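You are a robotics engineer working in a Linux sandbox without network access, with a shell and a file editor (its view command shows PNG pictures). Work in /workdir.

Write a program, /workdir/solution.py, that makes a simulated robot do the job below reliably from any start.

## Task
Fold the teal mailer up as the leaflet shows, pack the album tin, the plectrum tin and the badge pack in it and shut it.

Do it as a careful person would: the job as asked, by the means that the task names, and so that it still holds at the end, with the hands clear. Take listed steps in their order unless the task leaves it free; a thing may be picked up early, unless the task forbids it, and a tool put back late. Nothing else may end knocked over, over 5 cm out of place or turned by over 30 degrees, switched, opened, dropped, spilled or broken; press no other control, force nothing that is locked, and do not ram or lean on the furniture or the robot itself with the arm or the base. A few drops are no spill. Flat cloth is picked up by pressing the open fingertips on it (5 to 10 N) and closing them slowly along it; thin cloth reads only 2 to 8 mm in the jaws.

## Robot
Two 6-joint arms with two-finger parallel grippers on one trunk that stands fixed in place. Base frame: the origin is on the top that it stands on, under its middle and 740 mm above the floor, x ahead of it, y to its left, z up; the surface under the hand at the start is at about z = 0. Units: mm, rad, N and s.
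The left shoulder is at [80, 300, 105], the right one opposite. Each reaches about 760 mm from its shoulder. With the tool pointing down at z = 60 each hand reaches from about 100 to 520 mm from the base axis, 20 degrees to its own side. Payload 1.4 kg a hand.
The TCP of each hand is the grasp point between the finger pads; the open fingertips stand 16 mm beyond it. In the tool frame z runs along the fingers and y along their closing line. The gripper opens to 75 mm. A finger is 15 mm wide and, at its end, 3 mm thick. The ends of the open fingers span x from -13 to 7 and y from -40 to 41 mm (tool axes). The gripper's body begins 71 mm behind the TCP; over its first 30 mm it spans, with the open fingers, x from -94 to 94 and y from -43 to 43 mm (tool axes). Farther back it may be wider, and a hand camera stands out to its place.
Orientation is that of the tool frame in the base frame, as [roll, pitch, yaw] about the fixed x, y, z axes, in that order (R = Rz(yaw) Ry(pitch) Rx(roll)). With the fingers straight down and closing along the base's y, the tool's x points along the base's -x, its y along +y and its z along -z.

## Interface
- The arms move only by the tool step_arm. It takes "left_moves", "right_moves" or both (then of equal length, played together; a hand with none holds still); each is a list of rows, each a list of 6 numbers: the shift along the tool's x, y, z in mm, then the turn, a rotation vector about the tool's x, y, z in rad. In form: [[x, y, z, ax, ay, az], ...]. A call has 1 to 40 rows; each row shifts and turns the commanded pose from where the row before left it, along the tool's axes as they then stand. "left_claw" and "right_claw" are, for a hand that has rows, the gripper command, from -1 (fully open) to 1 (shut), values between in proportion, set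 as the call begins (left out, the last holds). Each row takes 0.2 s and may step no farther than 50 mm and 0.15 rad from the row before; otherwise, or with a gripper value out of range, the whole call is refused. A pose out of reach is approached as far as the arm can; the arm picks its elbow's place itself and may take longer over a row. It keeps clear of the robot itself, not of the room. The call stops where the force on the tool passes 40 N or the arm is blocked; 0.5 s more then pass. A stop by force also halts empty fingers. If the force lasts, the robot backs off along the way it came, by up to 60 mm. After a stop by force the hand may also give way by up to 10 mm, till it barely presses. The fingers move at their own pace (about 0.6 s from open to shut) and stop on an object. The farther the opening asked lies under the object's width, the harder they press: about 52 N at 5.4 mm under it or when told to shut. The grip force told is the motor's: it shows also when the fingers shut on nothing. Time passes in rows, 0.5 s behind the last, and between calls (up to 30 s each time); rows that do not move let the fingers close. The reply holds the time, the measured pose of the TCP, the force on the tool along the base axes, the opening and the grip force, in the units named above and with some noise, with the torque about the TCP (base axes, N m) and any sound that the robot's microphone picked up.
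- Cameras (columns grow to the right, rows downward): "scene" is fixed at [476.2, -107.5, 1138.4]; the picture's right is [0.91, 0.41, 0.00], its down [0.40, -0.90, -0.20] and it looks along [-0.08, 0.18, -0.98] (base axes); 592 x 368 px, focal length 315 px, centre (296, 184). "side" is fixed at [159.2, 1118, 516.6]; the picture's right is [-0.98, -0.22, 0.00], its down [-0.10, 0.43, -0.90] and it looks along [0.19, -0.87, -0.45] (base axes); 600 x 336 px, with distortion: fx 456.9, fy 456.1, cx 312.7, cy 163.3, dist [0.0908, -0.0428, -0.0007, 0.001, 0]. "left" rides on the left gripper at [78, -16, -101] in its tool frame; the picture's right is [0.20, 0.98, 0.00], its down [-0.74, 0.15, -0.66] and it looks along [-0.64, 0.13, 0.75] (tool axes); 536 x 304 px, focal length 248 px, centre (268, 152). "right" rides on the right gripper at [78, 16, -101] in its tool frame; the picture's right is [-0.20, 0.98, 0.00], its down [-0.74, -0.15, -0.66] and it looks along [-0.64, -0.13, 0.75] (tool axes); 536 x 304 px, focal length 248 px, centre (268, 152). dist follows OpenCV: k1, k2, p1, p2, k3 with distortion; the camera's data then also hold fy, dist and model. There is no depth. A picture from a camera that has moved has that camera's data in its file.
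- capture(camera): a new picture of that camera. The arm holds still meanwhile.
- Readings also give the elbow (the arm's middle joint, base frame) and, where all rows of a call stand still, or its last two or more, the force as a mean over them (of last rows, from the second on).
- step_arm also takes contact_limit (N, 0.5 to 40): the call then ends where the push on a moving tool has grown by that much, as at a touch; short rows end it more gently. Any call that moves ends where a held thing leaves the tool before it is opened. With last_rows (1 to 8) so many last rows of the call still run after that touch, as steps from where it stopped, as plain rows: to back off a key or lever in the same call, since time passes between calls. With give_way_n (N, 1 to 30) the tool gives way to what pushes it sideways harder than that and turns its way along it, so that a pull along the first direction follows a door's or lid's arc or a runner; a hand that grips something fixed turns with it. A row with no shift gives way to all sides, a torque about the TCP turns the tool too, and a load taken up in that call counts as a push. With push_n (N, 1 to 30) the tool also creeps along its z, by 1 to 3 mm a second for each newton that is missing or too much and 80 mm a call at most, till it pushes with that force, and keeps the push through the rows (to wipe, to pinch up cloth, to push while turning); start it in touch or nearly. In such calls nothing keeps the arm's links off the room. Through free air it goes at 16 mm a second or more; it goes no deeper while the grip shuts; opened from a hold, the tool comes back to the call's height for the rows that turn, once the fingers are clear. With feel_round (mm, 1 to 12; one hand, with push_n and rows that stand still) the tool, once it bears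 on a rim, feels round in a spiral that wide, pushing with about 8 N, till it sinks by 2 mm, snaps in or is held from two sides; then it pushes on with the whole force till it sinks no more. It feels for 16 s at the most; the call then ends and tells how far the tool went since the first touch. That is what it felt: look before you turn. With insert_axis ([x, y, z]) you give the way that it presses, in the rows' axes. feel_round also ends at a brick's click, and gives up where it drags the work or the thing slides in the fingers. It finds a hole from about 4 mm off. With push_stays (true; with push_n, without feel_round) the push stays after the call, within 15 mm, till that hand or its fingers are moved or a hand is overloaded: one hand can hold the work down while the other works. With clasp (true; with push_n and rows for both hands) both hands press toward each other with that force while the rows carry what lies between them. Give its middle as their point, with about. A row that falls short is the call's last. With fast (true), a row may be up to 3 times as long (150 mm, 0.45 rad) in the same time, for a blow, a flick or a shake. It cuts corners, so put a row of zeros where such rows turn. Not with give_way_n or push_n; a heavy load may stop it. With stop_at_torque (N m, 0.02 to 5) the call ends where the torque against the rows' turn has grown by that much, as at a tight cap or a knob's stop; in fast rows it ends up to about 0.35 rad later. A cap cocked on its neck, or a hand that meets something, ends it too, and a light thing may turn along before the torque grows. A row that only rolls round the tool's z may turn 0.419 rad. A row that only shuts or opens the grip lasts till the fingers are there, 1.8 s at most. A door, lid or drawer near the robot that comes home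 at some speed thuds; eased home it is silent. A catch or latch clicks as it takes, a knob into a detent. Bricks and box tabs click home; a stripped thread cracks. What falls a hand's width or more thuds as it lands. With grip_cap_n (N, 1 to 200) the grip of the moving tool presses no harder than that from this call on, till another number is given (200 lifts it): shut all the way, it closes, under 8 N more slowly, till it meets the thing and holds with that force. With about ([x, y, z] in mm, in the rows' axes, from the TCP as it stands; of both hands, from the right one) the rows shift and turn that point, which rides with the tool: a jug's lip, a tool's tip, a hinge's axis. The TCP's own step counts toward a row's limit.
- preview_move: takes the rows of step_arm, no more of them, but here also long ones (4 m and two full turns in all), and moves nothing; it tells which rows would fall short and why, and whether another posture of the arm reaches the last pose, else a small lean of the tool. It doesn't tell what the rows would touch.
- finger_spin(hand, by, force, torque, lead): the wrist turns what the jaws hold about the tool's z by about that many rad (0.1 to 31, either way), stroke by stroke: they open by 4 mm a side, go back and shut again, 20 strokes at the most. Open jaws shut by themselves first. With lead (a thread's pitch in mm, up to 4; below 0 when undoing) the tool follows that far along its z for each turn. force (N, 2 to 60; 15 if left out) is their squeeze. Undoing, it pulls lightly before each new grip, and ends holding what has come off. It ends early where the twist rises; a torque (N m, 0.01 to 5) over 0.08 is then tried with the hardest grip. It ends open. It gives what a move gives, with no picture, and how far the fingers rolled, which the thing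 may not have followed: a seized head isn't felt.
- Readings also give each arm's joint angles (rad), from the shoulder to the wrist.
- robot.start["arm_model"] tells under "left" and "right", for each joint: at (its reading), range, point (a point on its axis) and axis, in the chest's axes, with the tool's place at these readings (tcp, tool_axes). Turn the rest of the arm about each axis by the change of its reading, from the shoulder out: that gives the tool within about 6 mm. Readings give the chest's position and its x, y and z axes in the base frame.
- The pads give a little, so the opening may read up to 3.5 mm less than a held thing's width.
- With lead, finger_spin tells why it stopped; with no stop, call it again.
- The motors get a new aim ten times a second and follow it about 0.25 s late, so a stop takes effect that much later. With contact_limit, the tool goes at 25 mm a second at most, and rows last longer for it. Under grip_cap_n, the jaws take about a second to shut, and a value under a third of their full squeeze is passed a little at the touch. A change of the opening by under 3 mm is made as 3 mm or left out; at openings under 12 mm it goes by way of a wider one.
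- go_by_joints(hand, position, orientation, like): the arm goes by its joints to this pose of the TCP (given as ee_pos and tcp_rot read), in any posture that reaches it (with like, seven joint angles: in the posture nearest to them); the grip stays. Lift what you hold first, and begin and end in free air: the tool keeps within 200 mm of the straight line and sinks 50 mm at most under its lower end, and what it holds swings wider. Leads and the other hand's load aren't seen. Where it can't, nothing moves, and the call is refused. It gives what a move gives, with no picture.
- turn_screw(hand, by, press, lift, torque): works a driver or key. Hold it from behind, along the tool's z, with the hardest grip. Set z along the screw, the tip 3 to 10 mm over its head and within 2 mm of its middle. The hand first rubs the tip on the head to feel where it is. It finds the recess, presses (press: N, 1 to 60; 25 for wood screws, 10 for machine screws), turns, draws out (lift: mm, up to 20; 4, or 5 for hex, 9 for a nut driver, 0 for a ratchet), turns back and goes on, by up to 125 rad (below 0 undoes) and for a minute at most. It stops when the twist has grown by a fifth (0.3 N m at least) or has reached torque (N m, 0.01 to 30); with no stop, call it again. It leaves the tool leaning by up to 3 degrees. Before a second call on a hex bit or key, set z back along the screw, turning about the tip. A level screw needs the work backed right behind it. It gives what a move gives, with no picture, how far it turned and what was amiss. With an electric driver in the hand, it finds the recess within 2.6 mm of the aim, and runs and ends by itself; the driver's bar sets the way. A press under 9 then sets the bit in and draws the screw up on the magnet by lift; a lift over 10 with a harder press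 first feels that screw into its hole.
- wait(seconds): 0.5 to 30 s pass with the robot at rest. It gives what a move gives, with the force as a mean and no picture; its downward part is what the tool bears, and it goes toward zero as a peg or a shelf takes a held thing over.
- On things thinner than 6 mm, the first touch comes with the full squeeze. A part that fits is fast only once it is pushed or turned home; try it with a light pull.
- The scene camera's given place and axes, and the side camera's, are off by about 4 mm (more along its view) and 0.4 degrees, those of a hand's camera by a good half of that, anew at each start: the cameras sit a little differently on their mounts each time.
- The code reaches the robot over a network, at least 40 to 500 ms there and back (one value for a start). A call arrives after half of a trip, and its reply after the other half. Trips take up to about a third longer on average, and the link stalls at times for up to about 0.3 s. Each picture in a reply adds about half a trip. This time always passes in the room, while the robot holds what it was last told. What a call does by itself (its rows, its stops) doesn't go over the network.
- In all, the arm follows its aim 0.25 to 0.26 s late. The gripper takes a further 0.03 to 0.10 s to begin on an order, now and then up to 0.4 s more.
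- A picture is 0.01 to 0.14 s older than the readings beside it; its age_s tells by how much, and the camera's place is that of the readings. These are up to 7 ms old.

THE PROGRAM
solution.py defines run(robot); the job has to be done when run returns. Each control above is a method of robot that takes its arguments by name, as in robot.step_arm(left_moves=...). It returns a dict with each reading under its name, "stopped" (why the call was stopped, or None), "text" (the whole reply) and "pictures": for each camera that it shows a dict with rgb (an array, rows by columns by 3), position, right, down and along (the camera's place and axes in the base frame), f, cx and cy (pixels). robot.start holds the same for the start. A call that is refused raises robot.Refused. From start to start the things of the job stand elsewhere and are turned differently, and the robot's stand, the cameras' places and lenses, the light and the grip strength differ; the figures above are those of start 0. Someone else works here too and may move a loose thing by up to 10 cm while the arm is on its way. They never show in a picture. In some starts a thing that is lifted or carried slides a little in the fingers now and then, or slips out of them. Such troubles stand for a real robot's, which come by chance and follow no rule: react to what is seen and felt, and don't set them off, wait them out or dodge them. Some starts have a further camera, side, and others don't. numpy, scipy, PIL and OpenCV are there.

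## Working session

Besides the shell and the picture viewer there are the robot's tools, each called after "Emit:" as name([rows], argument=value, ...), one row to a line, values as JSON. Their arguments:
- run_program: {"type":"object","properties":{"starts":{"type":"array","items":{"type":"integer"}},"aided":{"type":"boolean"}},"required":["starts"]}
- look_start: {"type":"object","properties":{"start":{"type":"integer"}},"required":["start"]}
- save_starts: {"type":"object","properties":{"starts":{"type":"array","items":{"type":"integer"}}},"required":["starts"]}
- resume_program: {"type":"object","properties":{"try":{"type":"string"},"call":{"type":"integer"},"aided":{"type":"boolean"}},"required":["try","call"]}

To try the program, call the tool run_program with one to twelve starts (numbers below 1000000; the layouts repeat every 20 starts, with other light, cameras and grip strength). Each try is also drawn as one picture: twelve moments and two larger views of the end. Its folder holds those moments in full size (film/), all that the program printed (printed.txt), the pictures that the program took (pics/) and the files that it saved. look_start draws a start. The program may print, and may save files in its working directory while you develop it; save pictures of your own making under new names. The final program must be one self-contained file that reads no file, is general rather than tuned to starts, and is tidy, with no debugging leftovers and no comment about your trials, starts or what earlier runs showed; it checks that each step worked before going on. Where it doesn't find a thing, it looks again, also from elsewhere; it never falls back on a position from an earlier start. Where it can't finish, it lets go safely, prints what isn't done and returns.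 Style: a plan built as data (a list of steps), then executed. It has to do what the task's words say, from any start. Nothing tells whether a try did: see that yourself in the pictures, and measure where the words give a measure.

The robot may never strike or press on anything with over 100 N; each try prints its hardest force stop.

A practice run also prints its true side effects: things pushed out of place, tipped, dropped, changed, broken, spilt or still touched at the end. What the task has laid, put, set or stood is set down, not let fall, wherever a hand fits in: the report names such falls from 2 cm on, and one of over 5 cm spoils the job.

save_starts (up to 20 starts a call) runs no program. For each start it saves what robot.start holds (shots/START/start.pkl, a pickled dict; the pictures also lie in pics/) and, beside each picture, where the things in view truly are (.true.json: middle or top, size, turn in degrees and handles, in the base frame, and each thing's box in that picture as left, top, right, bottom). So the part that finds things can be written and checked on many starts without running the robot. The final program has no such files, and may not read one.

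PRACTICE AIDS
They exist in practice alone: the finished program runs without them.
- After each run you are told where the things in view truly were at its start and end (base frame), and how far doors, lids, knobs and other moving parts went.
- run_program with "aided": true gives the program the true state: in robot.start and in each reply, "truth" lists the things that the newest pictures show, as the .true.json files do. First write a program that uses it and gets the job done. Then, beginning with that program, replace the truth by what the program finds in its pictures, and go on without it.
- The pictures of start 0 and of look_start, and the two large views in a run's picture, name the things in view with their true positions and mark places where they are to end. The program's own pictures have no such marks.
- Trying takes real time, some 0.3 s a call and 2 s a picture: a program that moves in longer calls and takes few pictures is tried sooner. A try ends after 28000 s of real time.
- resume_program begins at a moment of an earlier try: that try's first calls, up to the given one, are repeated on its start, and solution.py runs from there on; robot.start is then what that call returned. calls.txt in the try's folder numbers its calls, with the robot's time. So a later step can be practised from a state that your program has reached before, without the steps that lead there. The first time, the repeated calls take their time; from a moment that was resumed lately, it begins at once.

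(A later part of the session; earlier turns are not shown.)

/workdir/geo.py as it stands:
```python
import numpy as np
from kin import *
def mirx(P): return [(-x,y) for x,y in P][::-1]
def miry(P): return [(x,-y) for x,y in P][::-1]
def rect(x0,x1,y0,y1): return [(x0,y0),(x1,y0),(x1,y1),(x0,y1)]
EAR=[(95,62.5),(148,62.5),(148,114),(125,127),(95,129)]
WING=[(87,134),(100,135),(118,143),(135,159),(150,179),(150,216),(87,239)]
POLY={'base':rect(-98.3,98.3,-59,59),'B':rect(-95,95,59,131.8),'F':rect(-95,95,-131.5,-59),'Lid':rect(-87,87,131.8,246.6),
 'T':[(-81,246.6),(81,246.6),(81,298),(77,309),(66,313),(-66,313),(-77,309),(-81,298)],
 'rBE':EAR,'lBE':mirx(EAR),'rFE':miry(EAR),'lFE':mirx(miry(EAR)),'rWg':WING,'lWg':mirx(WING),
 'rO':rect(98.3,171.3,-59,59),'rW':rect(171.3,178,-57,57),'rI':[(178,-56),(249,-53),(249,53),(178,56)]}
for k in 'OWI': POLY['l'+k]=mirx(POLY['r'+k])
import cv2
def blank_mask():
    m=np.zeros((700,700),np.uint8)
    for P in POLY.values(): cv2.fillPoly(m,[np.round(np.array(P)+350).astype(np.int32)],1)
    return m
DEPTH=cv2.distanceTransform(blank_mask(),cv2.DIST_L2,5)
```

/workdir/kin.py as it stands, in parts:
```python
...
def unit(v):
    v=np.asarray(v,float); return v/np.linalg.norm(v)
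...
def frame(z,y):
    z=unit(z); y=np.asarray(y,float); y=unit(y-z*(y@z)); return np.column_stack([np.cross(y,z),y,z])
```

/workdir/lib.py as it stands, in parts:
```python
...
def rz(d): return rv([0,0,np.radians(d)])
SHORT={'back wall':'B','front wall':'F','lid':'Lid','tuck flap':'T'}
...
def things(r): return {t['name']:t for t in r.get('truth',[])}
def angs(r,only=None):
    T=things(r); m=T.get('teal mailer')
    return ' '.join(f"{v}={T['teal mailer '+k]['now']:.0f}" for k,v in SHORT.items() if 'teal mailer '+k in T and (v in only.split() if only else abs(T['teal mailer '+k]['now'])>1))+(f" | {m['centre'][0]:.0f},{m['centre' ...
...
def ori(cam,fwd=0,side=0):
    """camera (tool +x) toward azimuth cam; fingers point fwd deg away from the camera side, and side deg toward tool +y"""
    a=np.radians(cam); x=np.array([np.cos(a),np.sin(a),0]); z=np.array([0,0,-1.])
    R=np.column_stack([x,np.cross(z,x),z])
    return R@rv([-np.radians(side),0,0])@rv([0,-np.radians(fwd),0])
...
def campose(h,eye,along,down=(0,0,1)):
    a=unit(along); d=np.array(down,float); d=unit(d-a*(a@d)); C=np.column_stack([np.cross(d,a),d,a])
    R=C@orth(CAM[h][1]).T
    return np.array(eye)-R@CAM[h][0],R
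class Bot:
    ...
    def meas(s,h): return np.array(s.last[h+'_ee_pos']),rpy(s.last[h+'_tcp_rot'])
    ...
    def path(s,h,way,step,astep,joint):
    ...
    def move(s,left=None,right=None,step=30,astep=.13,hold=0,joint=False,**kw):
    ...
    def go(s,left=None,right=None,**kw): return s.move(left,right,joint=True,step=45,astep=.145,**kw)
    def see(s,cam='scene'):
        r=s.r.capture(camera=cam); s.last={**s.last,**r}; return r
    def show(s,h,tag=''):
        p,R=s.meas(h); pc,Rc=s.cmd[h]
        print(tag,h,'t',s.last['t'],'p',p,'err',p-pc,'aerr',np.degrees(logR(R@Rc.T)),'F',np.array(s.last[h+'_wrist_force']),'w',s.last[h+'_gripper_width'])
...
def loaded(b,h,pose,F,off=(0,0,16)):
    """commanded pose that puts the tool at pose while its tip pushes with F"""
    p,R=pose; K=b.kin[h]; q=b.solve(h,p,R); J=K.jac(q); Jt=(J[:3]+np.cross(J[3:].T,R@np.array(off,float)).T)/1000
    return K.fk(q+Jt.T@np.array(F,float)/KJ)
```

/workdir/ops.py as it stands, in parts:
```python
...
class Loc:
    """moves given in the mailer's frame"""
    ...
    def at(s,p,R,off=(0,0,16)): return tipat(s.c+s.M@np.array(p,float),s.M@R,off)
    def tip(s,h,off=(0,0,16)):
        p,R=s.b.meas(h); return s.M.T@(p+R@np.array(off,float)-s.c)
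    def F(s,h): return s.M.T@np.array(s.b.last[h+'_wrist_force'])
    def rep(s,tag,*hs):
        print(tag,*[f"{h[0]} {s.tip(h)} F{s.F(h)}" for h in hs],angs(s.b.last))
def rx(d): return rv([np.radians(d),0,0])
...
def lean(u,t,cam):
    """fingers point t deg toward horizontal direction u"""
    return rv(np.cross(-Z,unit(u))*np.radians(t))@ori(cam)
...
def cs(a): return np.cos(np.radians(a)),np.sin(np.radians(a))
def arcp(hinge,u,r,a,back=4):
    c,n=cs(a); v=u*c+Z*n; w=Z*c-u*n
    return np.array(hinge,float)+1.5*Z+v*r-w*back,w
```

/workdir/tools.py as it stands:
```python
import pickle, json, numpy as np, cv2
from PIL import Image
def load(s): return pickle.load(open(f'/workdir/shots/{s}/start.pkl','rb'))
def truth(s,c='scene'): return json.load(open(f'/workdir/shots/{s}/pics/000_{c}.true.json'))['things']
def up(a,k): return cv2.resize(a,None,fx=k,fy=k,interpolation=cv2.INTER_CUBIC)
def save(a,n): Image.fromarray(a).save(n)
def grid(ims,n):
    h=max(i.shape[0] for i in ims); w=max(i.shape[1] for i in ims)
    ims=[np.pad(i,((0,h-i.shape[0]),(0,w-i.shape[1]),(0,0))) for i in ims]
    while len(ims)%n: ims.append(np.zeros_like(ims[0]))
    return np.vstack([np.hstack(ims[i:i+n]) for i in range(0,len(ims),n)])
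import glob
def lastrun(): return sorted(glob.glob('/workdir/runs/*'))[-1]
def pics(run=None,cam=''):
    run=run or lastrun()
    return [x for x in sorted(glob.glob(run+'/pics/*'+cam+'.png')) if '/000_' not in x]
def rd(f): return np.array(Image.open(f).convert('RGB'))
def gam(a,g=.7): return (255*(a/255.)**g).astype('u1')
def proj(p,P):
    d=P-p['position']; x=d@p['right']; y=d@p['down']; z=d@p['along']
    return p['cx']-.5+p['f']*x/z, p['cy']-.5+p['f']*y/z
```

View /workdir/tmp/a.png

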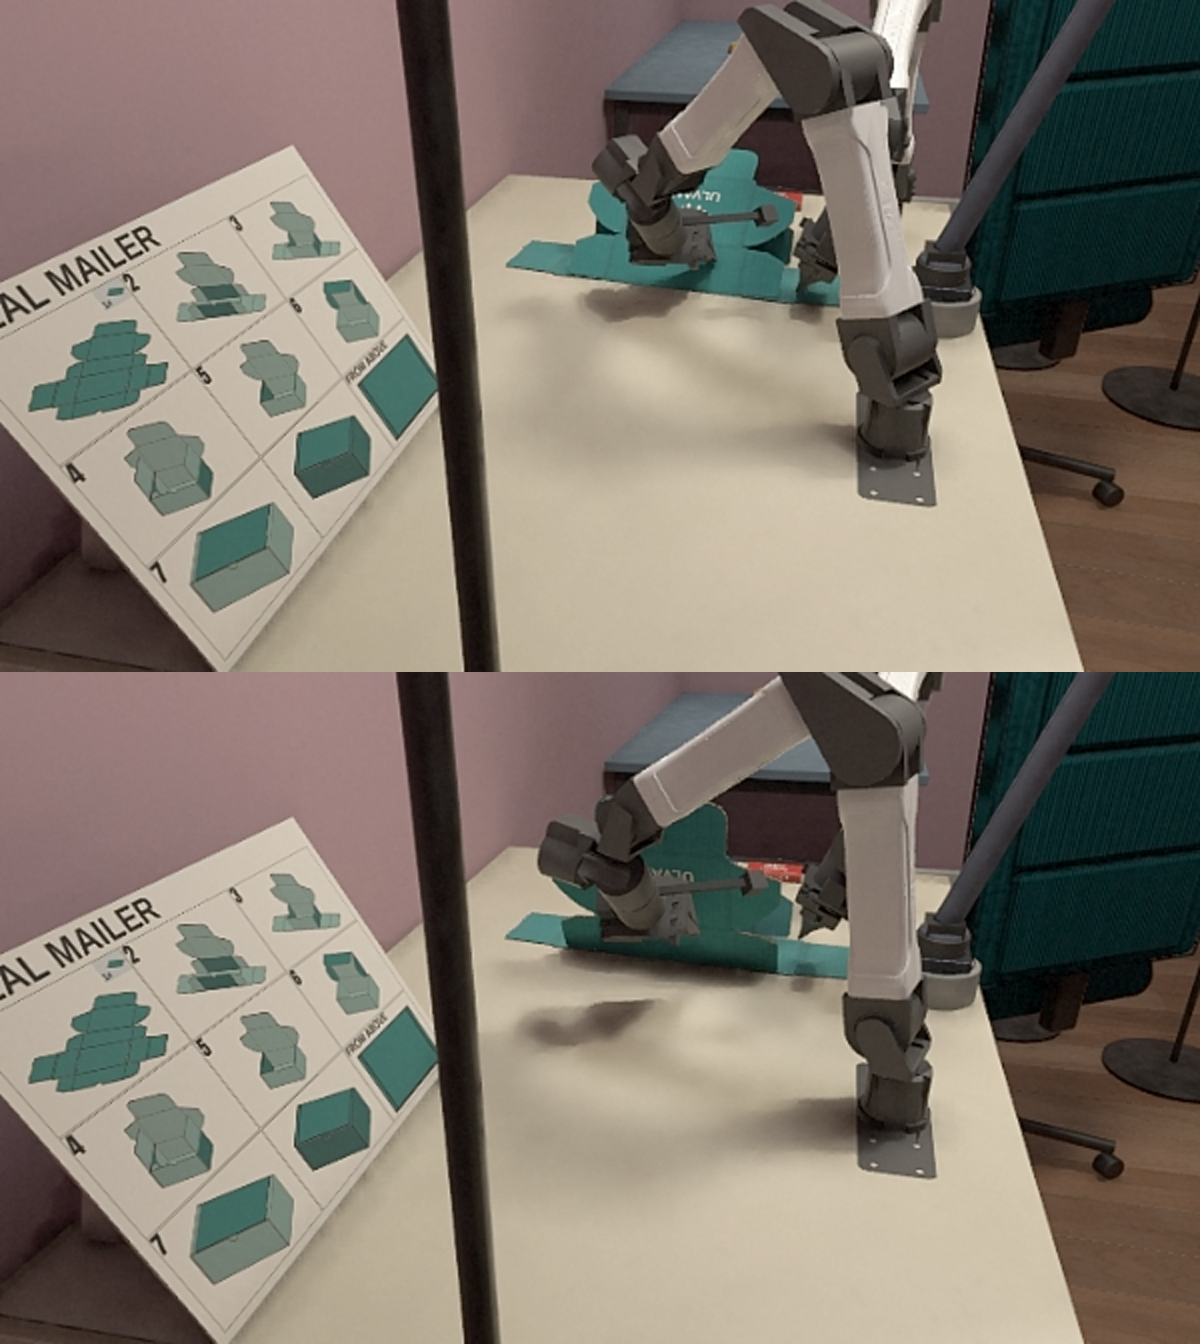

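```bash
cd /workdir; python - <<'E'
import json
T=json.load(open('shots/0/pics/000_scene.true.json'))
print({k:v for k,v in T.items() if k!='things'})
for t in T['things'][:9]: print(t)
E
cat > solution.py <<'E'
import sys
sys.path.insert(0,'/workdir')
from ops import *
def run(robot):
    b=Bot(robot,'025'); L=Loc(b); at=L.at
    u=np.array([0,-1.,0]); hg=(-25,-59,0); R=lean(-u,45,180); h='right'
    for a,N in ((150,10),(155,14),(160,18),(165,22),(170,26)):
        b.move(right=[loaded(b,h,at(arcp(hg,u,60,a)[0],R),L.M@arcp(hg,u,60,a)[1]*N)],step=6); L.rep((a,N),h,'left')
    b.see('side'); b.see('right')
    b.move(right=[at((-25,-30,45),R),at((-25,-70,70),R),at((-25,-120,100),R)],step=15); L.rep('rest',h)
    print(angs(b.see()))
E
```

```text
{'time_s': 0.0}
{'name': 'teal mailer', 'centre': [213.0, 84.0, 2.0], 'size': [196.0, 118.0, 3.0], 'yaw': -88.0, 'tilt': 0, 'foot_top_z': [0.0, 3.0], 'box': [228, 141, 279, 200]}
{'name': 'album tin', 'centre': [390.0, -226.0, 8.0], 'size': [95.0, 56.0, 16.0], 'yaw': -145.0, 'tilt': 0, 'foot_top_z': [0.0, 16.0], 'box': [246, 259, 276, 280]}
{'name': 'teal mailer inside', 'top': [217.0, 84.0, 3.0], 'size': [152.0, 91.0], 'yaw': -88.0}
{'name': 'plectrum tin', 'centre': [542.0, -287.0, 8.0], 'size': [75.0, 48.0, 16.0], 'yaw': -101.0, 'tilt': 0, 'foot_top_z': [0.0, 16.0], 'box': [282, 292, 306, 319]}
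{'name': 'badge pack', 'centre': [487.0, -135.0, 8.0], 'size': [70.0, 45.0, 16.0], 'yaw': 1.0, 'tilt': 0, 'foot_top_z': [0.0, 16.0], 'box': [286, 247, 309, 267]}
{'name': 'teal mailer left lid wing', 'centre': [398.0, 205.0, 2.0], 'handles': [[408.0, 234.0, 2.0]], 'moves': 'turns', 'axis': [1.0, 0.04, 0.0], 'pivot': [397.0, 178.0, 2.0], 'now': 0.0, 'shut_open': [90.0, 0.0], 'box': [297, 151, 323, 172]}
{'name': 'teal mailer left back ear', 'centre': [302.0, 209.0, 2.0], 'handles': [[298.0, 229.0, 2.0]], 'moves': 'turns', 'axis': [1.0, 0.04, 0.0], 'pivot': [305.0, 182.0, 2.0], 'now': 0.0, 'shut_open': [90.0, 0.0], 'box': [279, 141, 298, 160]}
{'name': 'teal mailer left inner wall', 'centre': [205.0, 298.0, 2.0], 'handles': [[204.0, 326.0, 2.0]], 'moves': 'turns', 'axis': [1.0, 0.04, 0.0], 'pivot': [206.0, 262.0, 2.0], 'now': 0.0, 'shut_open': [90.0, 0.0], 'box': [259, 107, 292, 133]}
{'name': 'teal mailer left wall top', 'centre': [206.0, 259.0, 2.0], 'moves': 'turns', 'axis': [1.0, 0.04, 0.0], 'pivot': [206.0, 255.0, 2.0], 'now': 0.0, 'shut_open': [90.0, 0.0], 'box': [258, 123, 286, 134]}
```

Emit:
resume_program(try="025_start0", call=101, aided=true)

```text
start 0: the program ran to its end; ended at 155 s after 10 calls; force stops 0; side effects: mo box is still touched; picture: runs/026_start0/film.png
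truly, at the start (base frame, mm): teal mailer middle [213.0, 84.0, 2.0], turned -88.0 degrees; album tin middle [390.0, -226.0, 8.0], turned -145.0 degrees; teal mailer inside top [217.0, 84.0, 3.0], turned -88.0 degrees; plectrum tin middle [542.0, -287.0, 8.0], turned -101.0 degrees; badge pack middle [487.0, -135.0, 8.0], turned 1.0 degrees; teal mailer left lid wing middle [398.0, 205.0, 2.0], turned to 0.0 degrees (shut 90.0, open 0.0); teal mailer left back ear middle [302.0, 209.0, 2.0], turned to 0.0 degrees (shut 90.0, open 0.0); teal mailer left inner wall middle [205.0, 298.0, 2.0], turned to 0.0 degrees (shut 90.0, open 0.0); teal mailer left wall top middle [206.0, 259.0, 2.0], turned to 0.0 degrees (shut 90.0, open 0.0); teal mailer lid middle [402.0, 91.0, 2.0], turned to -0.0 degrees (shut 90.0, open 0.0); teal mailer left outer wall middle [208.0, 219.0, 2.0], turned to -0.0 degrees (shut 90.0, open 0.0); teal mailer tuck flap middle [492.0, 94.0, 2.0], turned to -0.0 degrees (shut 90.0, open 0.0); teal mailer back wall middle [308.0, 87.0, 2.0], turned to -0.0 degrees (shut 90.0, open 0.0); teal mailer right inner wall middle [220.0, -130.0, 2.0], turned to 0.0 degrees (shut 90.0, open 0.0); teal mailer right lid wing middle [406.0, -23.0, 2.0], turned to 0.0 degrees (shut 90.0, open 0.0); teal mailer right wall top middle [219.0, -91.0, 2.0], turned to 0.0 degrees (shut 90.0, open 0.0)
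truly, at the end (base frame, mm): teal mailer middle [342.0, -83.0, 2.0], turned -4.0 degrees; album tin middle [231.0, -420.0, 8.0], turned -180.0 degrees; teal mailer inside top [342.0, -79.0, 3.0], turned -4.0 degrees; plectrum tin middle [437.0, -417.0, 8.0], turned -177.0 degrees; badge pack middle [333.0, -421.0, 8.0], turned 0.0 degrees; teal mailer back wall middle [348.0, 12.0, 2.0], turned to 0.0 degrees (shut 90.0, open 0.0); teal mailer front wall middle [338.0, -140.0, 38.0], turned to 92.4 degrees (shut 90.0, open 0.0); teal mailer left back ear middle [226.0, 19.0, 2.0], turned to 0.3 degrees (shut 90.0, open 0.0); teal mailer left outer wall middle [207.0, -74.0, 2.0], turned to 0.1 degrees (shut 90.0, open 0.0); teal mailer left front ear middle [222.0, -150.0, 37.0], turned to -40.3 degrees (shut 90.0, open 0.0); teal mailer lid middle [354.0, 106.0, 2.0], turned to -0.0 degrees (shut 90.0, open 0.0); teal mailer right back ear middle [469.0, 3.0, 2.0], turned to 0.4 degrees (shut 90.0, open 0.0); teal mailer left wall top middle [167.0, -72.0, 2.0], turned to -0.1 degrees (shut 90.0, open 0.0); teal mailer left lid wing middle [240.0, 113.0, 2.0], turned to 0.2 degrees (shut 90.0, open 0.0); teal mailer right outer wall middle [476.0, -92.0, 2.0], turned to 0.0 degrees (shut 90.0, open 0.0); teal mailer right front ear middle [452.0, -165.0, 37.0], turned to -40.3 degrees (shut 90.0, open 0.0)
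truly, parts that move: teal mailer left lid wing turns from 90 (shut) to 0 (open) degrees: 0 at the start, 0 to 0.2 on the way, 0.2 at the end; teal mailer left back ear turns from 90 (shut) to 0 (open) degrees: 0 at the start, 0 to 0.3 on the way, 0.3 at the end; teal mailer left inner wall turns from 90 (shut) to 0 (open) degrees: 0 at the start, 0 to 0 on the way, 0 at the end; teal mailer left wall top turns from 90 (shut) to 0 (open) degrees: 0 at the start, -0.1 to 0 on the way, -0.1 at the end; teal mailer lid turns from 90 (shut) to 0 (open) degrees: -0 at the start, -0 to -0 on the way, -0 at the end; teal mailer left outer wall turns from 90 (shut) to 0 (open) degrees: -0 at the start, -0 to 0.4 on the way, 0.1 at the end; teal mailer tuck flap turns from 90 (shut) to 0 (open) degrees: -0 at the start, -0 to 12.4 on the way, 12.4 at the end; teal mailer back wall turns from 90 (shut) to 0 (open) degrees: -0 at the start, -0 to 1 on the way, 0 at the end
(150, 10) r [-25.6 -12.2  32.8] F[-1.1 -5.3  6.7] l [-29.5  31.3   2.4] F[ 0.1  2.2 21. ] F=143 lFE=-17 rFE=-17 | 342,-83,2 -4 t0
(155, 14) r [-25.6 -10.7  29.3] F[ 0.  -7.2 12.1] l [-29.5  31.4   2.4] F[-0.1  1.5 22. ] F=146 lFE=-24 rFE=-24 | 342,-83,2 -4 t0
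(160, 18) r [-25.9  -8.   24.1] F[ 1.5 -6.2 15.5] l [-29.5  31.4   2.4] F[-0.5  2.9 21.1] F=151 lFE=-42 rFE=-42 | 342,-83,2 -4 t0
(165, 22) r [-25.7  -4.6  14.7] F[ 1.1 -4.6 18.9] l [-29.5  31.4   2.4] F[ 1.   2.5 20.4] F=161 lFE=-76 rFE=-76 | 342,-83,2 -4 t0
(170, 26) r [-27.   -5.   10.6] F[ 0.3 -6.6 24.9] l [-29.5  31.4   2.4] F[-0.1  3.  20.8] F=162 lFE=-79 rFE=-79 | 342,-83,2 -4 t0
rest r [ -26.6 -119.7   97. ] F[-1.5  1.8 -0.9] F=92 lFE=-40 rFE=-40 | 342,-83,2 -4 t0
F=92 lFE=-40 | 342,-83,2 -4 t0
```

```bash
cd /workdir
cat >> ops.py <<'E'
def A(b,k):
    for n,v in SHORT.items():
        if v==k:
            t=things(b.last).get('teal mailer '+n); return t['now'] if t else np.nan
def fpinch(X,cam,fwd,ang,s=58):
    """TCP pose on the front wall, mailer frame"""
    c,n=cs(ang); return np.array([X,-59-s*c,1.5+s*n]),rx(90-ang)@ori(cam,fwd)
def grab(L,h,X,cam,fwd,ang,ang2=None):
    b=L.b; p,R=fpinch(X,cam,fwd,ang); up=rx(90-ang)@Z; o=(0,0,0)
    b.go(**{h:[L.at(p+up*60,R,o)],h+'_claw':-.3}); b.move(**{h:[L.at(p,R,o)]},step=15)
    b.move(**{h:[L.at(p,R,o)],h+'_claw':1},hold=2); b.st[h+'_grip']=(p,R); b.st[h+'_ang']=ang
def letgo(b,h):
    p,R=b.cmd[h]; b.move(**{h:[(p,R)],h+'_claw':-.3},hold=2); b.move(**{h:[(p+60*Z,R)]},step=20)
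def carry(L,h,c2,yaw2,dz=2):
    b=L.b; p,R=b.st[h+'_grip']; n=max(2,int(abs(yaw2-L.yaw)/6),int(np.linalg.norm(c2-L.c)/15)); W=[]
    for f in np.linspace(0,1,n+1):
        M=rz(L.yaw+(yaw2-L.yaw)*f); W.append((L.c+(c2-L.c)*f+M@p+dz*Z,M@R))
    b.move(**{h:W+[(W[-1][0]-dz*Z,W[-1][1])]},hold=1)
E
cat > solution.py <<'E'
import sys
sys.path.insert(0,'/workdir')
from ops import *
def run(robot):
    b=Bot(robot,'025'); L=Loc(b)
    b.go(left=[(np.array([250,330,150.]),ori(180,10))],right=[L.at((-170,-60,130),ori(200,10))])
    grab(L,'right',-20,180,10,A(b,'F')); L.rep('grab','right'); b.show('right')
    carry(L,'right',np.array([290,-30,0.]),-55); print(angs(b.see()))
    letgo(b,'right'); L=Loc(b); print(angs(b.last))
    p,R=b.cmd['right']; b.move(right=[(p+[-20,-20,20],R)])
    grab(L,'right',45,0,25,A(b,'F')); L.rep('grab','right'); b.show('right')
    carry(L,'right',np.array([265,0,0.]),-90); print(angs(b.see()))
    b.see('side'); b.see('right')
E
```

```text
(no output)
```

Emit:
resume_program(try="025_start0", call=122, aided=true)

```text
start 0: the program ran to its end; ended at 205 s after 18 calls; force stops 0; side effects: mo box front is still touched; picture: runs/027_start0/film.png
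truly, at the start (base frame, mm): teal mailer middle [213.0, 84.0, 2.0], turned -88.0 degrees; album tin middle [390.0, -226.0, 8.0], turned -145.0 degrees; teal mailer inside top [217.0, 84.0, 3.0], turned -88.0 degrees; plectrum tin middle [542.0, -287.0, 8.0], turned -101.0 degrees; badge pack middle [487.0, -135.0, 8.0], turned 1.0 degrees; teal mailer left lid wing middle [398.0, 205.0, 2.0], turned to 0.0 degrees (shut 90.0, open 0.0); teal mailer left back ear middle [302.0, 209.0, 2.0], turned to 0.0 degrees (shut 90.0, open 0.0); teal mailer left inner wall middle [205.0, 298.0, 2.0], turned to 0.0 degrees (shut 90.0, open 0.0); teal mailer left wall top middle [206.0, 259.0, 2.0], turned to 0.0 degrees (shut 90.0, open 0.0); teal mailer lid middle [402.0, 91.0, 2.0], turned to -0.0 degrees (shut 90.0, open 0.0); teal mailer left outer wall middle [208.0, 219.0, 2.0], turned to -0.0 degrees (shut 90.0, open 0.0); teal mailer tuck flap middle [492.0, 94.0, 2.0], turned to -0.0 degrees (shut 90.0, open 0.0); teal mailer back wall middle [308.0, 87.0, 2.0], turned to -0.0 degrees (shut 90.0, open 0.0); teal mailer right inner wall middle [220.0, -130.0, 2.0], turned to 0.0 degrees (shut 90.0, open 0.0); teal mailer right lid wing middle [406.0, -23.0, 2.0], turned to 0.0 degrees (shut 90.0, open 0.0); teal mailer right wall top middle [219.0, -91.0, 2.0], turned to 0.0 degrees (shut 90.0, open 0.0)
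truly, at the end (base frame, mm): teal mailer middle [267.0, -2.0, 2.0], turned -89.0 degrees; album tin middle [231.0, -420.0, 8.0], turned -180.0 degrees; teal mailer inside top [271.0, -2.0, 3.0], turned -89.0 degrees; plectrum tin middle [437.0, -417.0, 8.0], turned -177.0 degrees; badge pack middle [333.0, -421.0, 8.0], turned 0.0 degrees; teal mailer front wall middle [195.0, -3.0, 35.0], turned to 69.4 degrees (shut 90.0, open 0.0); teal mailer right front ear middle [197.0, -125.0, 34.0], turned to -1.0 degrees (shut 90.0, open 0.0); teal mailer right outer wall middle [269.0, -137.0, 2.0], turned to 0.0 degrees (shut 90.0, open 0.0); teal mailer left front ear middle [194.0, 118.0, 34.0], turned to -1.0 degrees (shut 90.0, open 0.0); teal mailer back wall middle [345.0, -1.0, 33.0], turned to 59.3 degrees (shut 90.0, open 0.0); teal mailer right wall top middle [270.0, -177.0, 2.0], turned to 0.0 degrees (shut 90.0, open 0.0); teal mailer right back ear middle [346.0, -122.0, 32.0], turned to -0.9 degrees (shut 90.0, open 0.0); teal mailer left inner wall middle [264.0, 212.0, 2.0], turned to -0.0 degrees (shut 90.0, open 0.0); teal mailer right inner wall middle [270.0, -216.0, 2.0], turned to 0.0 degrees (shut 90.0, open 0.0); teal mailer left outer wall middle [265.0, 133.0, 2.0], turned to 0.1 degrees (shut 90.0, open 0.0); teal mailer left wall top middle [265.0, 173.0, 2.0], turned to 0.8 degrees (shut 90.0, open 0.0)
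truly, parts that move: teal mailer left lid wing turns from 90 (shut) to 0 (open) degrees: 0 at the start, 0 to 0.2 on the way, 0.2 at the end; teal mailer left back ear turns from 90 (shut) to 0 (open) degrees: 0 at the start, -3.8 to 0.3 on the way, -0.9 at the end; teal mailer left inner wall turns from 90 (shut) to 0 (open) degrees: 0 at the start, 0 to 0 on the way, -0 at the end; teal mailer left wall top turns from 90 (shut) to 0 (open) degrees: 0 at the start, -0.1 to 1.2 on the way, 0.8 at the end; teal mailer lid turns from 90 (shut) to 0 (open) degrees: -0 at the start, -0 to 18.2 on the way, 4.9 at the end; teal mailer left outer wall turns from 90 (shut) to 0 (open) degrees: -0 at the start, -0.1 to 0.4 on the way, 0.1 at the end; teal mailer tuck flap turns from 90 (shut) to 0 (open) degrees: -0 at the start, -0 to 21.7 on the way, 12.9 at the end; teal mailer back wall turns from 90 (shut) to 0 (open) degrees: -0 at the start, -0 to 138.2 on the way, 59.3 at the end
grab r [-17.1 -69.5  46.9] F[ 0.6 -0.8  2. ] B=64 F=71 Lid=5 | 342,-80,3 -4 t1
 right t 186.8 p [ 317.  -158.5   62. ] err [0.2 1.5 4.9] aerr [ 0.4 -0.  -0.1] F [ 0.5 -0.8  2. ] w 2.5
B=62 F=70 Lid=5 | 298,-20,3 -54 t1
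B=62 F=70 Lid=5 | 298,-20,2 -54 t0
grab r [ 36.8 -73.6  44.8] F[-0.3 -1.3  1.8] B=62 F=69 Lid=5 | 300,-18,2 -54 t0
 right t 202.5 p [ 260.1 -101.3   58.5] err [-0.9  1.2  2.4] aerr [-0.2  0.  -0.2] F [-1.2 -0.5  1.8] w 2.5
B=59 F=69 | 267,-2,2 -89 t0
```

```bash
cd /workdir; cat >> ops.py <<'E'
def side_tool(sx,el,az):
    """fingers point inward from side sx, el deg below level, turned az deg toward +Y; camera up"""
    c,n=cs(el); ca,na=cs(az); z=np.array([-sx*c*ca,c*na,-n]); y=np.cross(z,Z)
    return frame(z,unit(y))
def ear(L,h,sx,sy,ang,path,name):
    b=L.b; c,n=cs(ang); o=np.array([sx*95,sy*59,1.5]); S=np.array([0,sy*c,n]); N=np.array([0,-sy*n,c]); X=np.array([sx,0,0.])
    P=lambda a,nn,s,el,az: L.at(o+a*X+nn*N+s*S,side_tool(sx,el,az*sy))
    b.go(**{h:[P(*path[0][0])],h+'_claw':1})
    for seg in path[1:]:
        b.move(**{h:[P(*w) for w in seg]},step=12); d=L.tip(h)-o
        print(name,seg[-1],'ans %.0f %.0f %.0f'%(d@X,d@N,d@S),'F',L.F(h),angs(b.last))
E
cat > solution.py <<'E'
import sys
sys.path.insert(0,'/workdir')
from ops import *
def run(robot):
    b=Bot(robot,'027'); L=Loc(b)
    print(side_tool(-1,42,0))
    path=[[(85,-25,75,45,0)],[(36,-22,52,45,0)],[(36,5,45,43,0),(30,28,35,42,5)],[(10,36,28,42,15),(-10,36,26,42,25)],[(-25,28,25,42,30)],[(-35,18,25,42,32)],[(-38,10,25,42,32)],[(-38,4,25,42,32)],[(-30,35,40,42,25),(-10,50,80,42,20),(60,50,95,42,10)]]
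    ear(L,'left',-1,1,A(b,'B'),path,'lBE')
    b.see('side'); b.see('left'); print(angs(b.see()))
    path=[[(85,-25,85,45,0)],[(36,-22,52,45,0)],[(36,5,45,43,0),(30,28,35,42,5)],[(10,36,28,42,8),(-10,36,26,42,12)],[(-25,28,25,42,15)],[(-35,18,25,42,15)],[(-38,10,25,42,15)],[(-38,4,25,42,15)],[(-30,35,40,42,15),(-10,50,80,42,10),(60,50,95,42,0)]]
    ear(L,'left',-1,-1,A(b,'F'),path,'lFE')
    b.see('side'); b.see('left'); print(angs(b.see()))
E
```

```text
(no output)
```

Emit:
resume_program(try="027_start0", call=140, aided=true)

```text
start 0: the program crashed; ended at 213 s after 5 calls; force stops 0; side effects: mo box front is still touched; mo box left back ear is still touched; picture: runs/028_start0/film.png
truly, at the start (base frame, mm): teal mailer middle [213.0, 84.0, 2.0], turned -88.0 degrees; album tin middle [390.0, -226.0, 8.0], turned -145.0 degrees; teal mailer inside top [217.0, 84.0, 3.0], turned -88.0 degrees; plectrum tin middle [542.0, -287.0, 8.0], turned -101.0 degrees; badge pack middle [487.0, -135.0, 8.0], turned 1.0 degrees; teal mailer left lid wing middle [398.0, 205.0, 2.0], turned to 0.0 degrees (shut 90.0, open 0.0); teal mailer left back ear middle [302.0, 209.0, 2.0], turned to 0.0 degrees (shut 90.0, open 0.0); teal mailer left inner wall middle [205.0, 298.0, 2.0], turned to 0.0 degrees (shut 90.0, open 0.0); teal mailer left wall top middle [206.0, 259.0, 2.0], turned to 0.0 degrees (shut 90.0, open 0.0); teal mailer lid middle [402.0, 91.0, 2.0], turned to -0.0 degrees (shut 90.0, open 0.0); teal mailer left outer wall middle [208.0, 219.0, 2.0], turned to -0.0 degrees (shut 90.0, open 0.0); teal mailer tuck flap middle [492.0, 94.0, 2.0], turned to -0.0 degrees (shut 90.0, open 0.0); teal mailer back wall middle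 [308.0, 87.0, 2.0], turned to -0.0 degrees (shut 90.0, open 0.0); teal mailer right inner wall middle [220.0, -130.0, 2.0], turned to 0.0 degrees (shut 90.0, open 0.0); teal mailer right lid wing middle [406.0, -23.0, 2.0], turned to 0.0 degrees (shut 90.0, open 0.0); teal mailer right wall top middle [219.0, -91.0, 2.0], turned to 0.0 degrees (shut 90.0, open 0.0)
truly, at the end (base frame, mm): teal mailer middle [267.0, -2.0, 2.0], turned -89.0 degrees; album tin middle [231.0, -420.0, 8.0], turned -180.0 degrees; teal mailer inside top [271.0, -2.0, 3.0], turned -89.0 degrees; plectrum tin middle [437.0, -417.0, 8.0], turned -177.0 degrees; badge pack middle [333.0, -421.0, 8.0], turned 0.0 degrees; teal mailer left back ear middle [317.0, 118.0, 37.0], turned to 20.2 degrees (shut 90.0, open 0.0); teal mailer front wall middle [195.0, -3.0, 35.0], turned to 69.4 degrees (shut 90.0, open 0.0); teal mailer left outer wall middle [266.0, 133.0, 2.0], turned to 0.1 degrees (shut 90.0, open 0.0); teal mailer left lid wing middle [324.0, 112.0, 132.0], turned to 0.2 degrees (shut 90.0, open 0.0); teal mailer left wall top middle [265.0, 172.0, 2.0], turned to 0.8 degrees (shut 90.0, open 0.0); teal mailer right front ear middle [197.0, -125.0, 34.0], turned to -1.0 degrees (shut 90.0, open 0.0); teal mailer left inner wall middle [265.0, 212.0, 2.0], turned to -0.0 degrees (shut 90.0, open 0.0); teal mailer left front ear middle [194.0, 118.0, 34.0], turned to -1.0 degrees (shut 90.0, open 0.0); teal mailer back wall middle [327.0, -2.0, 38.0], turned to 88.4 degrees (shut 90.0, open 0.0); teal mailer right outer wall middle [269.0, -137.0, 2.0], turned to 0.0 degrees (shut 90.0, open 0.0); teal mailer lid middle [325.0, -2.0, 132.0], turned to 4.7 degrees (shut 90.0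, open 0.0)
truly, parts that move: teal mailer left lid wing turns from 90 (shut) to 0 (open) degrees: 0 at the start, 0 to 0.2 on the way, 0.2 at the end; teal mailer left back ear turns from 90 (shut) to 0 (open) degrees: 0 at the start, -0.9 to 20.2 on the way, 20.2 at the end; teal mailer left inner wall turns from 90 (shut) to 0 (open) degrees: 0 at the start, 0 to 0 on the way, -0 at the end; teal mailer left wall top turns from 90 (shut) to 0 (open) degrees: 0 at the start, 0 to 1.1 on the way, 0.8 at the end; teal mailer lid turns from 90 (shut) to 0 (open) degrees: -0 at the start, -0 to 5.1 on the way, 4.7 at the end; teal mailer left outer wall turns from 90 (shut) to 0 (open) degrees: -0 at the start, -0 to 0.4 on the way, 0.1 at the end; teal mailer tuck flap turns from 90 (shut) to 0 (open) degrees: -0 at the start, -0 to 12.9 on the way, 12.9 at the end; teal mailer back wall turns from 90 (shut) to 0 (open) degrees: -0 at the start, -0 to 88.4 on the way, 88.4 at the end
[[ 0.7  0.   0.7]
 [ 0.  -1.   0. ]
 [ 0.7  0.  -0.7]]
lBE (36, -22, 52, 45, 0) ans 38 -23 50 F [-1.7  3.9 -2.6] B=59 F=69 Lid=5 | 267,-2,2 -89 t0
lBE (30, 28, 35, 42, 5) ans 33 24 39 F [-3.6  4.5 -0.1] B=83 F=69 Lid=5 lBE=11 | 267,-2,2 -89 t0
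IK left 31 [304.2 115.2  54.7] [2.8 1.4 0.4 1.4 0.8 0. ]
IK left 104 [301.6  94.4  52.9] [2.7 1.3 0.2 1.4 1.  0. ]
NOTE 213.3 ['left hand out of reach, approached as far as the arm can: row 2 (row 2: joint 6 at its end (1 is at the shoulder); short by 10.0 mm and 0.07 rad)']
Traceback (most recent call last):
  File "solution.py", line 8, in run
    ear(L,'left',-1,1,A(b,'B'),path,'lBE')
    ~~~^^^^^^^^^^^^^^^^^^^^^^^^^^^^^^^^^^^
  File "/workdir/ops.py", line 135, in ear
    b.move(**{h:[P(*w) for w in seg]},step=12); d=L.tip(h)-o
    ~~~~~~^^^^^^^^^^^^^^^^^^^^^^^^^^^^^^^^^^^^
  File "/workdir/lib.py", line 91, in move
    s.save(); raise RuntimeError('stopped %s'%s.last['stopped'])
              ^^^^^^^^^^^^^^^^^^^^^^^^^^^^^^^^^^^^^^^^^^^^^^^^^^
RuntimeError: stopped None
```

```bash
cd /workdir; for r in 002 003 004; do echo $r; ls runs/${r}_start0/pics | grep png | tr '\n' ' '; echo; done; python -c "
from tools import *
f=pics('runs/002_start0','left')+pics('runs/002_start0','right')
print(f)
save(grid([gam(rd(x),.5)[::-1,::-1] for x in f[:12]],3),'tmp/a.png')"
```

```text
002
000_left.png 000_right.png 000_scene.png 000_side.png 003_left.png 006_left.png 007_right.png 008_scene.png 009_side.png 011_left.png 012_right.png 013_scene.png 014_side.png 
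003
000_left.png 000_right.png 000_scene.png 000_side.png 002_left.png 004_left.png 008_right.png 011_right.png 013_right.png 016_right.png 
004
000_left.png 000_right.png 000_scene.png 000_side.png 004_right.png 006_right.png 008_right.png 011_right.png 
['runs/002_start0/pics/003_left.png', 'runs/002_start0/pics/006_left.png', 'runs/002_start0/pics/011_left.png', 'runs/002_start0/pics/007_right.png', 'runs/002_start0/pics/012_right.png']
```

View /workdir/tmp/a.png

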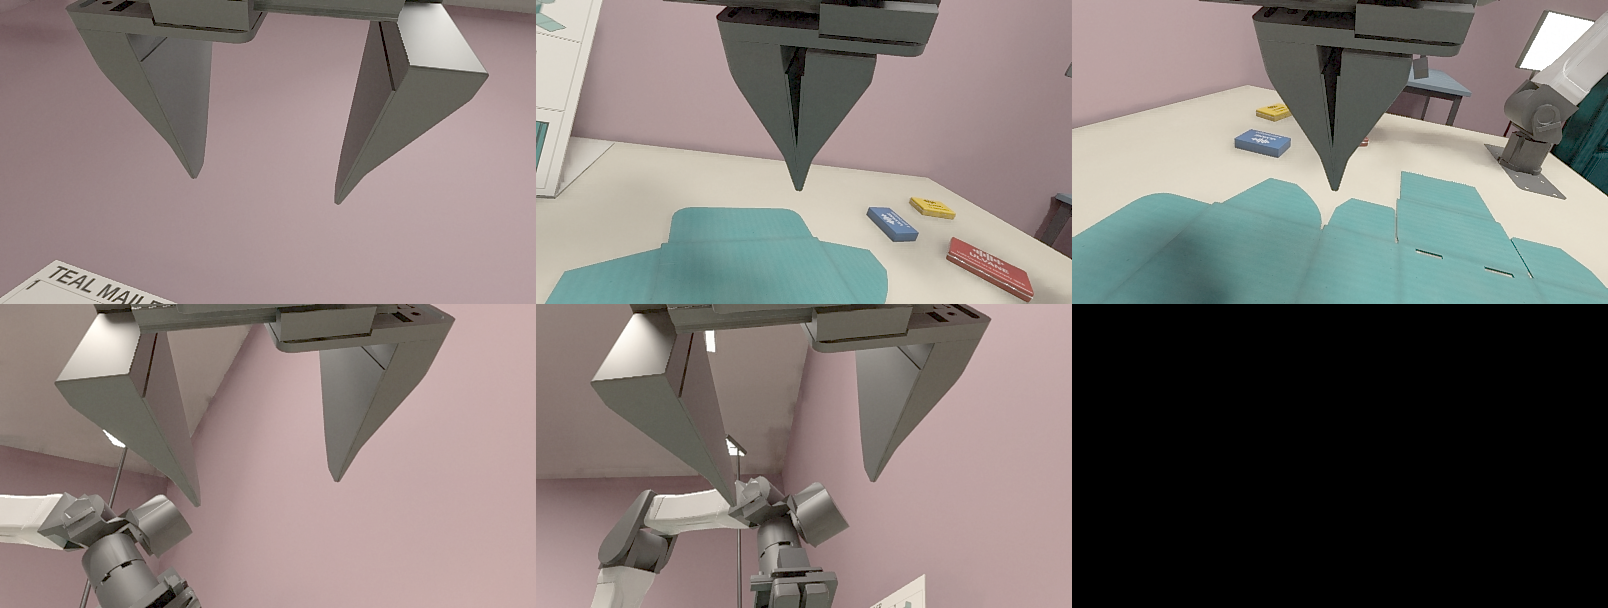

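```bash
cd /workdir; cat > solution.py <<'E'
import sys
sys.path.insert(0,'/workdir')
from ops import *
def run(robot):
    b=Bot(robot); out=[]
    for cam,claw in ((180,1),(270,1),(270,-1),(135,-1)):
        R=ori(cam,0); p=np.array([300,-130,110.])
        eye=np.array([290,130,190.]); pl,Rl=campose('left',eye,[0,-1,-.15])
        b.go(right=[(p,R)],left=[(pl,Rl)],right_claw=claw,left_claw=-1,hold=3)
        r=b.see('left'); out.append((r['pictures']['left'],b.meas('right')))
    pickle.dump(out,open('hand.pkl','wb'))
E
```

```text
(no output)
```

Emit:
run_program(starts=[0], aided=true)

```text
start 0: the program crashed; ended at 7 s after 3 calls; force stops 0; side effects: none; picture: runs/029_start0/film.png
truly, at the start (base frame, mm): teal mailer middle [213.0, 84.0, 2.0], turned -88.0 degrees; album tin middle [390.0, -226.0, 8.0], turned -145.0 degrees; teal mailer inside top [217.0, 84.0, 3.0], turned -88.0 degrees; plectrum tin middle [542.0, -287.0, 8.0], turned -101.0 degrees; badge pack middle [487.0, -135.0, 8.0], turned 1.0 degrees; teal mailer left lid wing middle [398.0, 205.0, 2.0], turned to 0.0 degrees (shut 90.0, open 0.0); teal mailer left back ear middle [302.0, 209.0, 2.0], turned to 0.0 degrees (shut 90.0, open 0.0); teal mailer left inner wall middle [205.0, 298.0, 2.0], turned to 0.0 degrees (shut 90.0, open 0.0); teal mailer left wall top middle [206.0, 259.0, 2.0], turned to 0.0 degrees (shut 90.0, open 0.0); teal mailer lid middle [402.0, 91.0, 2.0], turned to -0.0 degrees (shut 90.0, open 0.0); teal mailer left outer wall middle [208.0, 219.0, 2.0], turned to -0.0 degrees (shut 90.0, open 0.0); teal mailer tuck flap middle [492.0, 94.0, 2.0], turned to -0.0 degrees (shut 90.0, open 0.0); teal mailer back wall middle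 [308.0, 87.0, 2.0], turned to -0.0 degrees (shut 90.0, open 0.0); teal mailer right inner wall middle [220.0, -130.0, 2.0], turned to 0.0 degrees (shut 90.0, open 0.0); teal mailer right lid wing middle [406.0, -23.0, 2.0], turned to 0.0 degrees (shut 90.0, open 0.0); teal mailer right wall top middle [219.0, -91.0, 2.0], turned to 0.0 degrees (shut 90.0, open 0.0)
truly, at the end (base frame, mm): teal mailer middle [213.0, 84.0, 2.0], turned -88.0 degrees; album tin middle [390.0, -226.0, 8.0], turned -145.0 degrees; teal mailer inside top [217.0, 84.0, 3.0], turned -88.0 degrees; plectrum tin middle [542.0, -287.0, 8.0], turned -101.0 degrees; badge pack middle [487.0, -135.0, 8.0], turned 1.0 degrees; teal mailer right inner wall middle [220.0, -130.0, 2.0], turned to 0.0 degrees (shut 90.0, open 0.0); teal mailer right wall top middle [219.0, -91.0, 2.0], turned to 0.0 degrees (shut 90.0, open 0.0); teal mailer right back ear middle [311.0, -34.0, 2.0], turned to 0.0 degrees (shut 90.0, open 0.0); teal mailer right outer wall middle [218.0, -51.0, 2.0], turned to -0.0 degrees (shut 90.0, open 0.0); teal mailer back wall middle [308.0, 87.0, 2.0], turned to -0.0 degrees (shut 90.0, open 0.0); teal mailer right lid wing middle [406.0, -23.0, 2.0], turned to 0.0 degrees (shut 90.0, open 0.0); teal mailer lid middle [402.0, 91.0, 2.0], turned to -0.0 degrees (shut 90.0, open 0.0); teal mailer right front ear middle [123.0, -41.0, 2.0], turned to -0.0 degrees (shut 90.0, open 0.0); teal mailer front wall middle [117.0, 80.0, 2.0], turned to -0.0 degrees (shut 90.0, open 0.0); teal mailer left back ear middle [302.0, 209.0, 2.0], turned to 0.0 degrees (shut 90.0, open 0.0); teal mailer tuck flap middle [492.0, 94.0, 2.0], turned to -0.0 degrees (shut 90.0, open 0.0)
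truly, parts that move: teal mailer left lid wing turns from 90 (shut) to 0 (open) degrees: 0 at the start, 0 to 0 on the way, 0 at the end; teal mailer left back ear turns from 90 (shut) to 0 (open) degrees: 0 at the start, 0 to 0 on the way, 0 at the end; teal mailer left inner wall turns from 90 (shut) to 0 (open) degrees: 0 at the start, 0 to 0 on the way, 0 at the end; teal mailer left wall top turns from 90 (shut) to 0 (open) degrees: 0 at the start, 0 to 0 on the way, 0 at the end; teal mailer lid turns from 90 (shut) to 0 (open) degrees: -0 at the start, -0 to -0 on the way, -0 at the end; teal mailer left outer wall turns from 90 (shut) to 0 (open) degrees: -0 at the start, -0 to -0 on the way, -0 at the end; teal mailer tuck flap turns from 90 (shut) to 0 (open) degrees: -0 at the start, -0 to -0 on the way, -0 at the end; teal mailer back wall turns from 90 (shut) to 0 (open) degrees: -0 at the start, -0 to -0 on the way, -0 at the end
NOTE 6.9 ['right hand out of reach, approached as far as the arm can: row 10 (row 10: the arm would meet the other arm; short by 2.0 mm and 0.122 rad)']
Traceback (most recent call last):
  File "solution.py", line 9, in run
    b.go(right=[(p,R)],left=[(pl,Rl)],right_claw=claw,left_claw=-1,hold=3)
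    ~~~~^^^^^^^^^^^^^^^^^^^^^^^^^^^^^^^^^^^^^^^^^^^^^^^^^^^^^^^^^^^^^^^^^^
  File "/workdir/lib.py", line 93, in go
    def go(s,left=None,right=None,**kw): return s.move(left,right,joint=True,step=45,astep=.145,**kw)
                                                ~~~~~~^^^^^^^^^^^^^^^^^^^^^^^^^^^^^^^^^^^^^^^^^^^^^^^
  File "/workdir/lib.py", line 91, in move
    s.save(); raise RuntimeError('stopped %s'%s.last['stopped'])
              ^^^^^^^^^^^^^^^^^^^^^^^^^^^^^^^^^^^^^^^^^^^^^^^^^^
RuntimeError: stopped None
```

```bash
cd /workdir; cat > solution.py <<'E'
import sys
sys.path.insert(0,'/workdir')
from ops import *
def run(robot):
    b=Bot(robot); out=[]
    for cam,claw in ((180,1),(180,-1),(270,-1),(270,1)):
        R=ori(cam,0); p=np.array([300,-150,110.])
        eye=np.array([310,170,190.]); pl,Rl=campose('left',eye,[0,-1,-.15])
        try: b.go(right=[(p,R)],left=[(pl,Rl)],right_claw=claw,left_claw=-1,hold=3)
        except RuntimeError: pass
        r=b.see('left'); out.append((r['pictures']['left'],b.meas('right')))
        pickle.dump(out,open('hand.pkl','wb'))
E
```

```text
(no output)
```

Emit:
run_program(starts=[0], aided=true)

```text
start 0: the program ran to its end; ended at 12 s after 8 calls; force stops 0; side effects: none; picture: runs/030_start0/film.png
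truly, at the start (base frame, mm): teal mailer middle [213.0, 84.0, 2.0], turned -88.0 degrees; album tin middle [390.0, -226.0, 8.0], turned -145.0 degrees; teal mailer inside top [217.0, 84.0, 3.0], turned -88.0 degrees; plectrum tin middle [542.0, -287.0, 8.0], turned -101.0 degrees; badge pack middle [487.0, -135.0, 8.0], turned 1.0 degrees; teal mailer left lid wing middle [398.0, 205.0, 2.0], turned to 0.0 degrees (shut 90.0, open 0.0); teal mailer left back ear middle [302.0, 209.0, 2.0], turned to 0.0 degrees (shut 90.0, open 0.0); teal mailer left inner wall middle [205.0, 298.0, 2.0], turned to 0.0 degrees (shut 90.0, open 0.0); teal mailer left wall top middle [206.0, 259.0, 2.0], turned to 0.0 degrees (shut 90.0, open 0.0); teal mailer lid middle [402.0, 91.0, 2.0], turned to -0.0 degrees (shut 90.0, open 0.0); teal mailer left outer wall middle [208.0, 219.0, 2.0], turned to -0.0 degrees (shut 90.0, open 0.0); teal mailer tuck flap middle [492.0, 94.0, 2.0], turned to -0.0 degrees (shut 90.0, open 0.0); teal mailer back wall middle [308.0, 87.0, 2.0], turned to -0.0 degrees (shut 90.0, open 0.0); teal mailer right inner wall middle [220.0, -130.0, 2.0], turned to 0.0 degrees (shut 90.0, open 0.0); teal mailer right lid wing middle [406.0, -23.0, 2.0], turned to 0.0 degrees (shut 90.0, open 0.0); teal mailer right wall top middle [219.0, -91.0, 2.0], turned to 0.0 degrees (shut 90.0, open 0.0)
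truly, at the end (base frame, mm): teal mailer middle [213.0, 84.0, 2.0], turned -88.0 degrees; album tin middle [390.0, -226.0, 8.0], turned -145.0 degrees; teal mailer inside top [217.0, 84.0, 3.0], turned -88.0 degrees; plectrum tin middle [542.0, -287.0, 8.0], turned -101.0 degrees; badge pack middle [487.0, -135.0, 8.0], turned 1.0 degrees; teal mailer right inner wall middle [220.0, -130.0, 2.0], turned to 0.0 degrees (shut 90.0, open 0.0); teal mailer right wall top middle [219.0, -91.0, 2.0], turned to 0.0 degrees (shut 90.0, open 0.0); teal mailer right back ear middle [311.0, -34.0, 2.0], turned to 0.0 degrees (shut 90.0, open 0.0); teal mailer back wall middle [308.0, 87.0, 2.0], turned to -0.0 degrees (shut 90.0, open 0.0); teal mailer right outer wall middle [218.0, -51.0, 2.0], turned to -0.0 degrees (shut 90.0, open 0.0); teal mailer lid middle [402.0, 91.0, 2.0], turned to -0.0 degrees (shut 90.0, open 0.0); teal mailer right lid wing middle [406.0, -23.0, 2.0], turned to 0.0 degrees (shut 90.0, open 0.0); teal mailer left back ear middle [302.0, 209.0, 2.0], turned to 0.0 degrees (shut 90.0, open 0.0); teal mailer left lid wing middle [398.0, 205.0, 2.0], turned to 0.0 degrees (shut 90.0, open 0.0); teal mailer right front ear middle [123.0, -41.0, 2.0], turned to -0.0 degrees (shut 90.0, open 0.0); teal mailer tuck flap middle [492.0, 94.0, 2.0], turned to -0.0 degrees (shut 90.0, open 0.0)
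truly, parts that move: teal mailer left lid wing turns from 90 (shut) to 0 (open) degrees: 0 at the start, 0 to 0 on the way, 0 at the end; teal mailer left back ear turns from 90 (shut) to 0 (open) degrees: 0 at the start, 0 to 0 on the way, 0 at the end; teal mailer left inner wall turns from 90 (shut) to 0 (open) degrees: 0 at the start, 0 to 0 on the way, 0 at the end; teal mailer left wall top turns from 90 (shut) to 0 (open) degrees: 0 at the start, 0 to 0 on the way, 0 at the end; teal mailer lid turns from 90 (shut) to 0 (open) degrees: -0 at the start, -0 to -0 on the way, -0 at the end; teal mailer left outer wall turns from 90 (shut) to 0 (open) degrees: -0 at the start, -0 to -0 on the way, -0 at the end; teal mailer tuck flap turns from 90 (shut) to 0 (open) degrees: -0 at the start, -0 to -0 on the way, -0 at the end; teal mailer back wall turns from 90 (shut) to 0 (open) degrees: -0 at the start, -0 to -0 on the way, -0 at the end
```

```bash
cd /workdir; cat > tmp/hv.py <<'E'
import sys; sys.path.insert(0,'/workdir')
from tools import *
D=pickle.load(open('runs/030_start0/hand.pkl','rb')); ims=[]
for k,(pic,(p,R)) in enumerate(D):
    ax=R[:,0] if k<2 else R[:,1]
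    U,V=np.meshgrid(np.arange(-150,130,.5),np.arange(-260,40,.5))
    P=p+U[...,None]*ax+V[...,None]*R[:,2]
    u,v=proj(pic,P); im=cv2.remap(gam(pic['rgb'],.5),u.astype('f4'),v.astype('f4'),cv2.INTER_CUBIC)
    for g in range(-140,130,20): cv2.line(im,(int((g+150)*2),0),(int((g+150)*2),600),(255,255,0) if g else (255,0,0),1) if g%40==0 else 0
    for g in range(-240,40,40): cv2.line(im,(0,int((g+260)*2)),(560,int((g+260)*2)),(255,255,0) if g else (255,0,0),1)
    ims.append(im)
save(grid(ims,2),'tmp/a.png')
E
python tmp/hv.py
```

```text
(no output)
```

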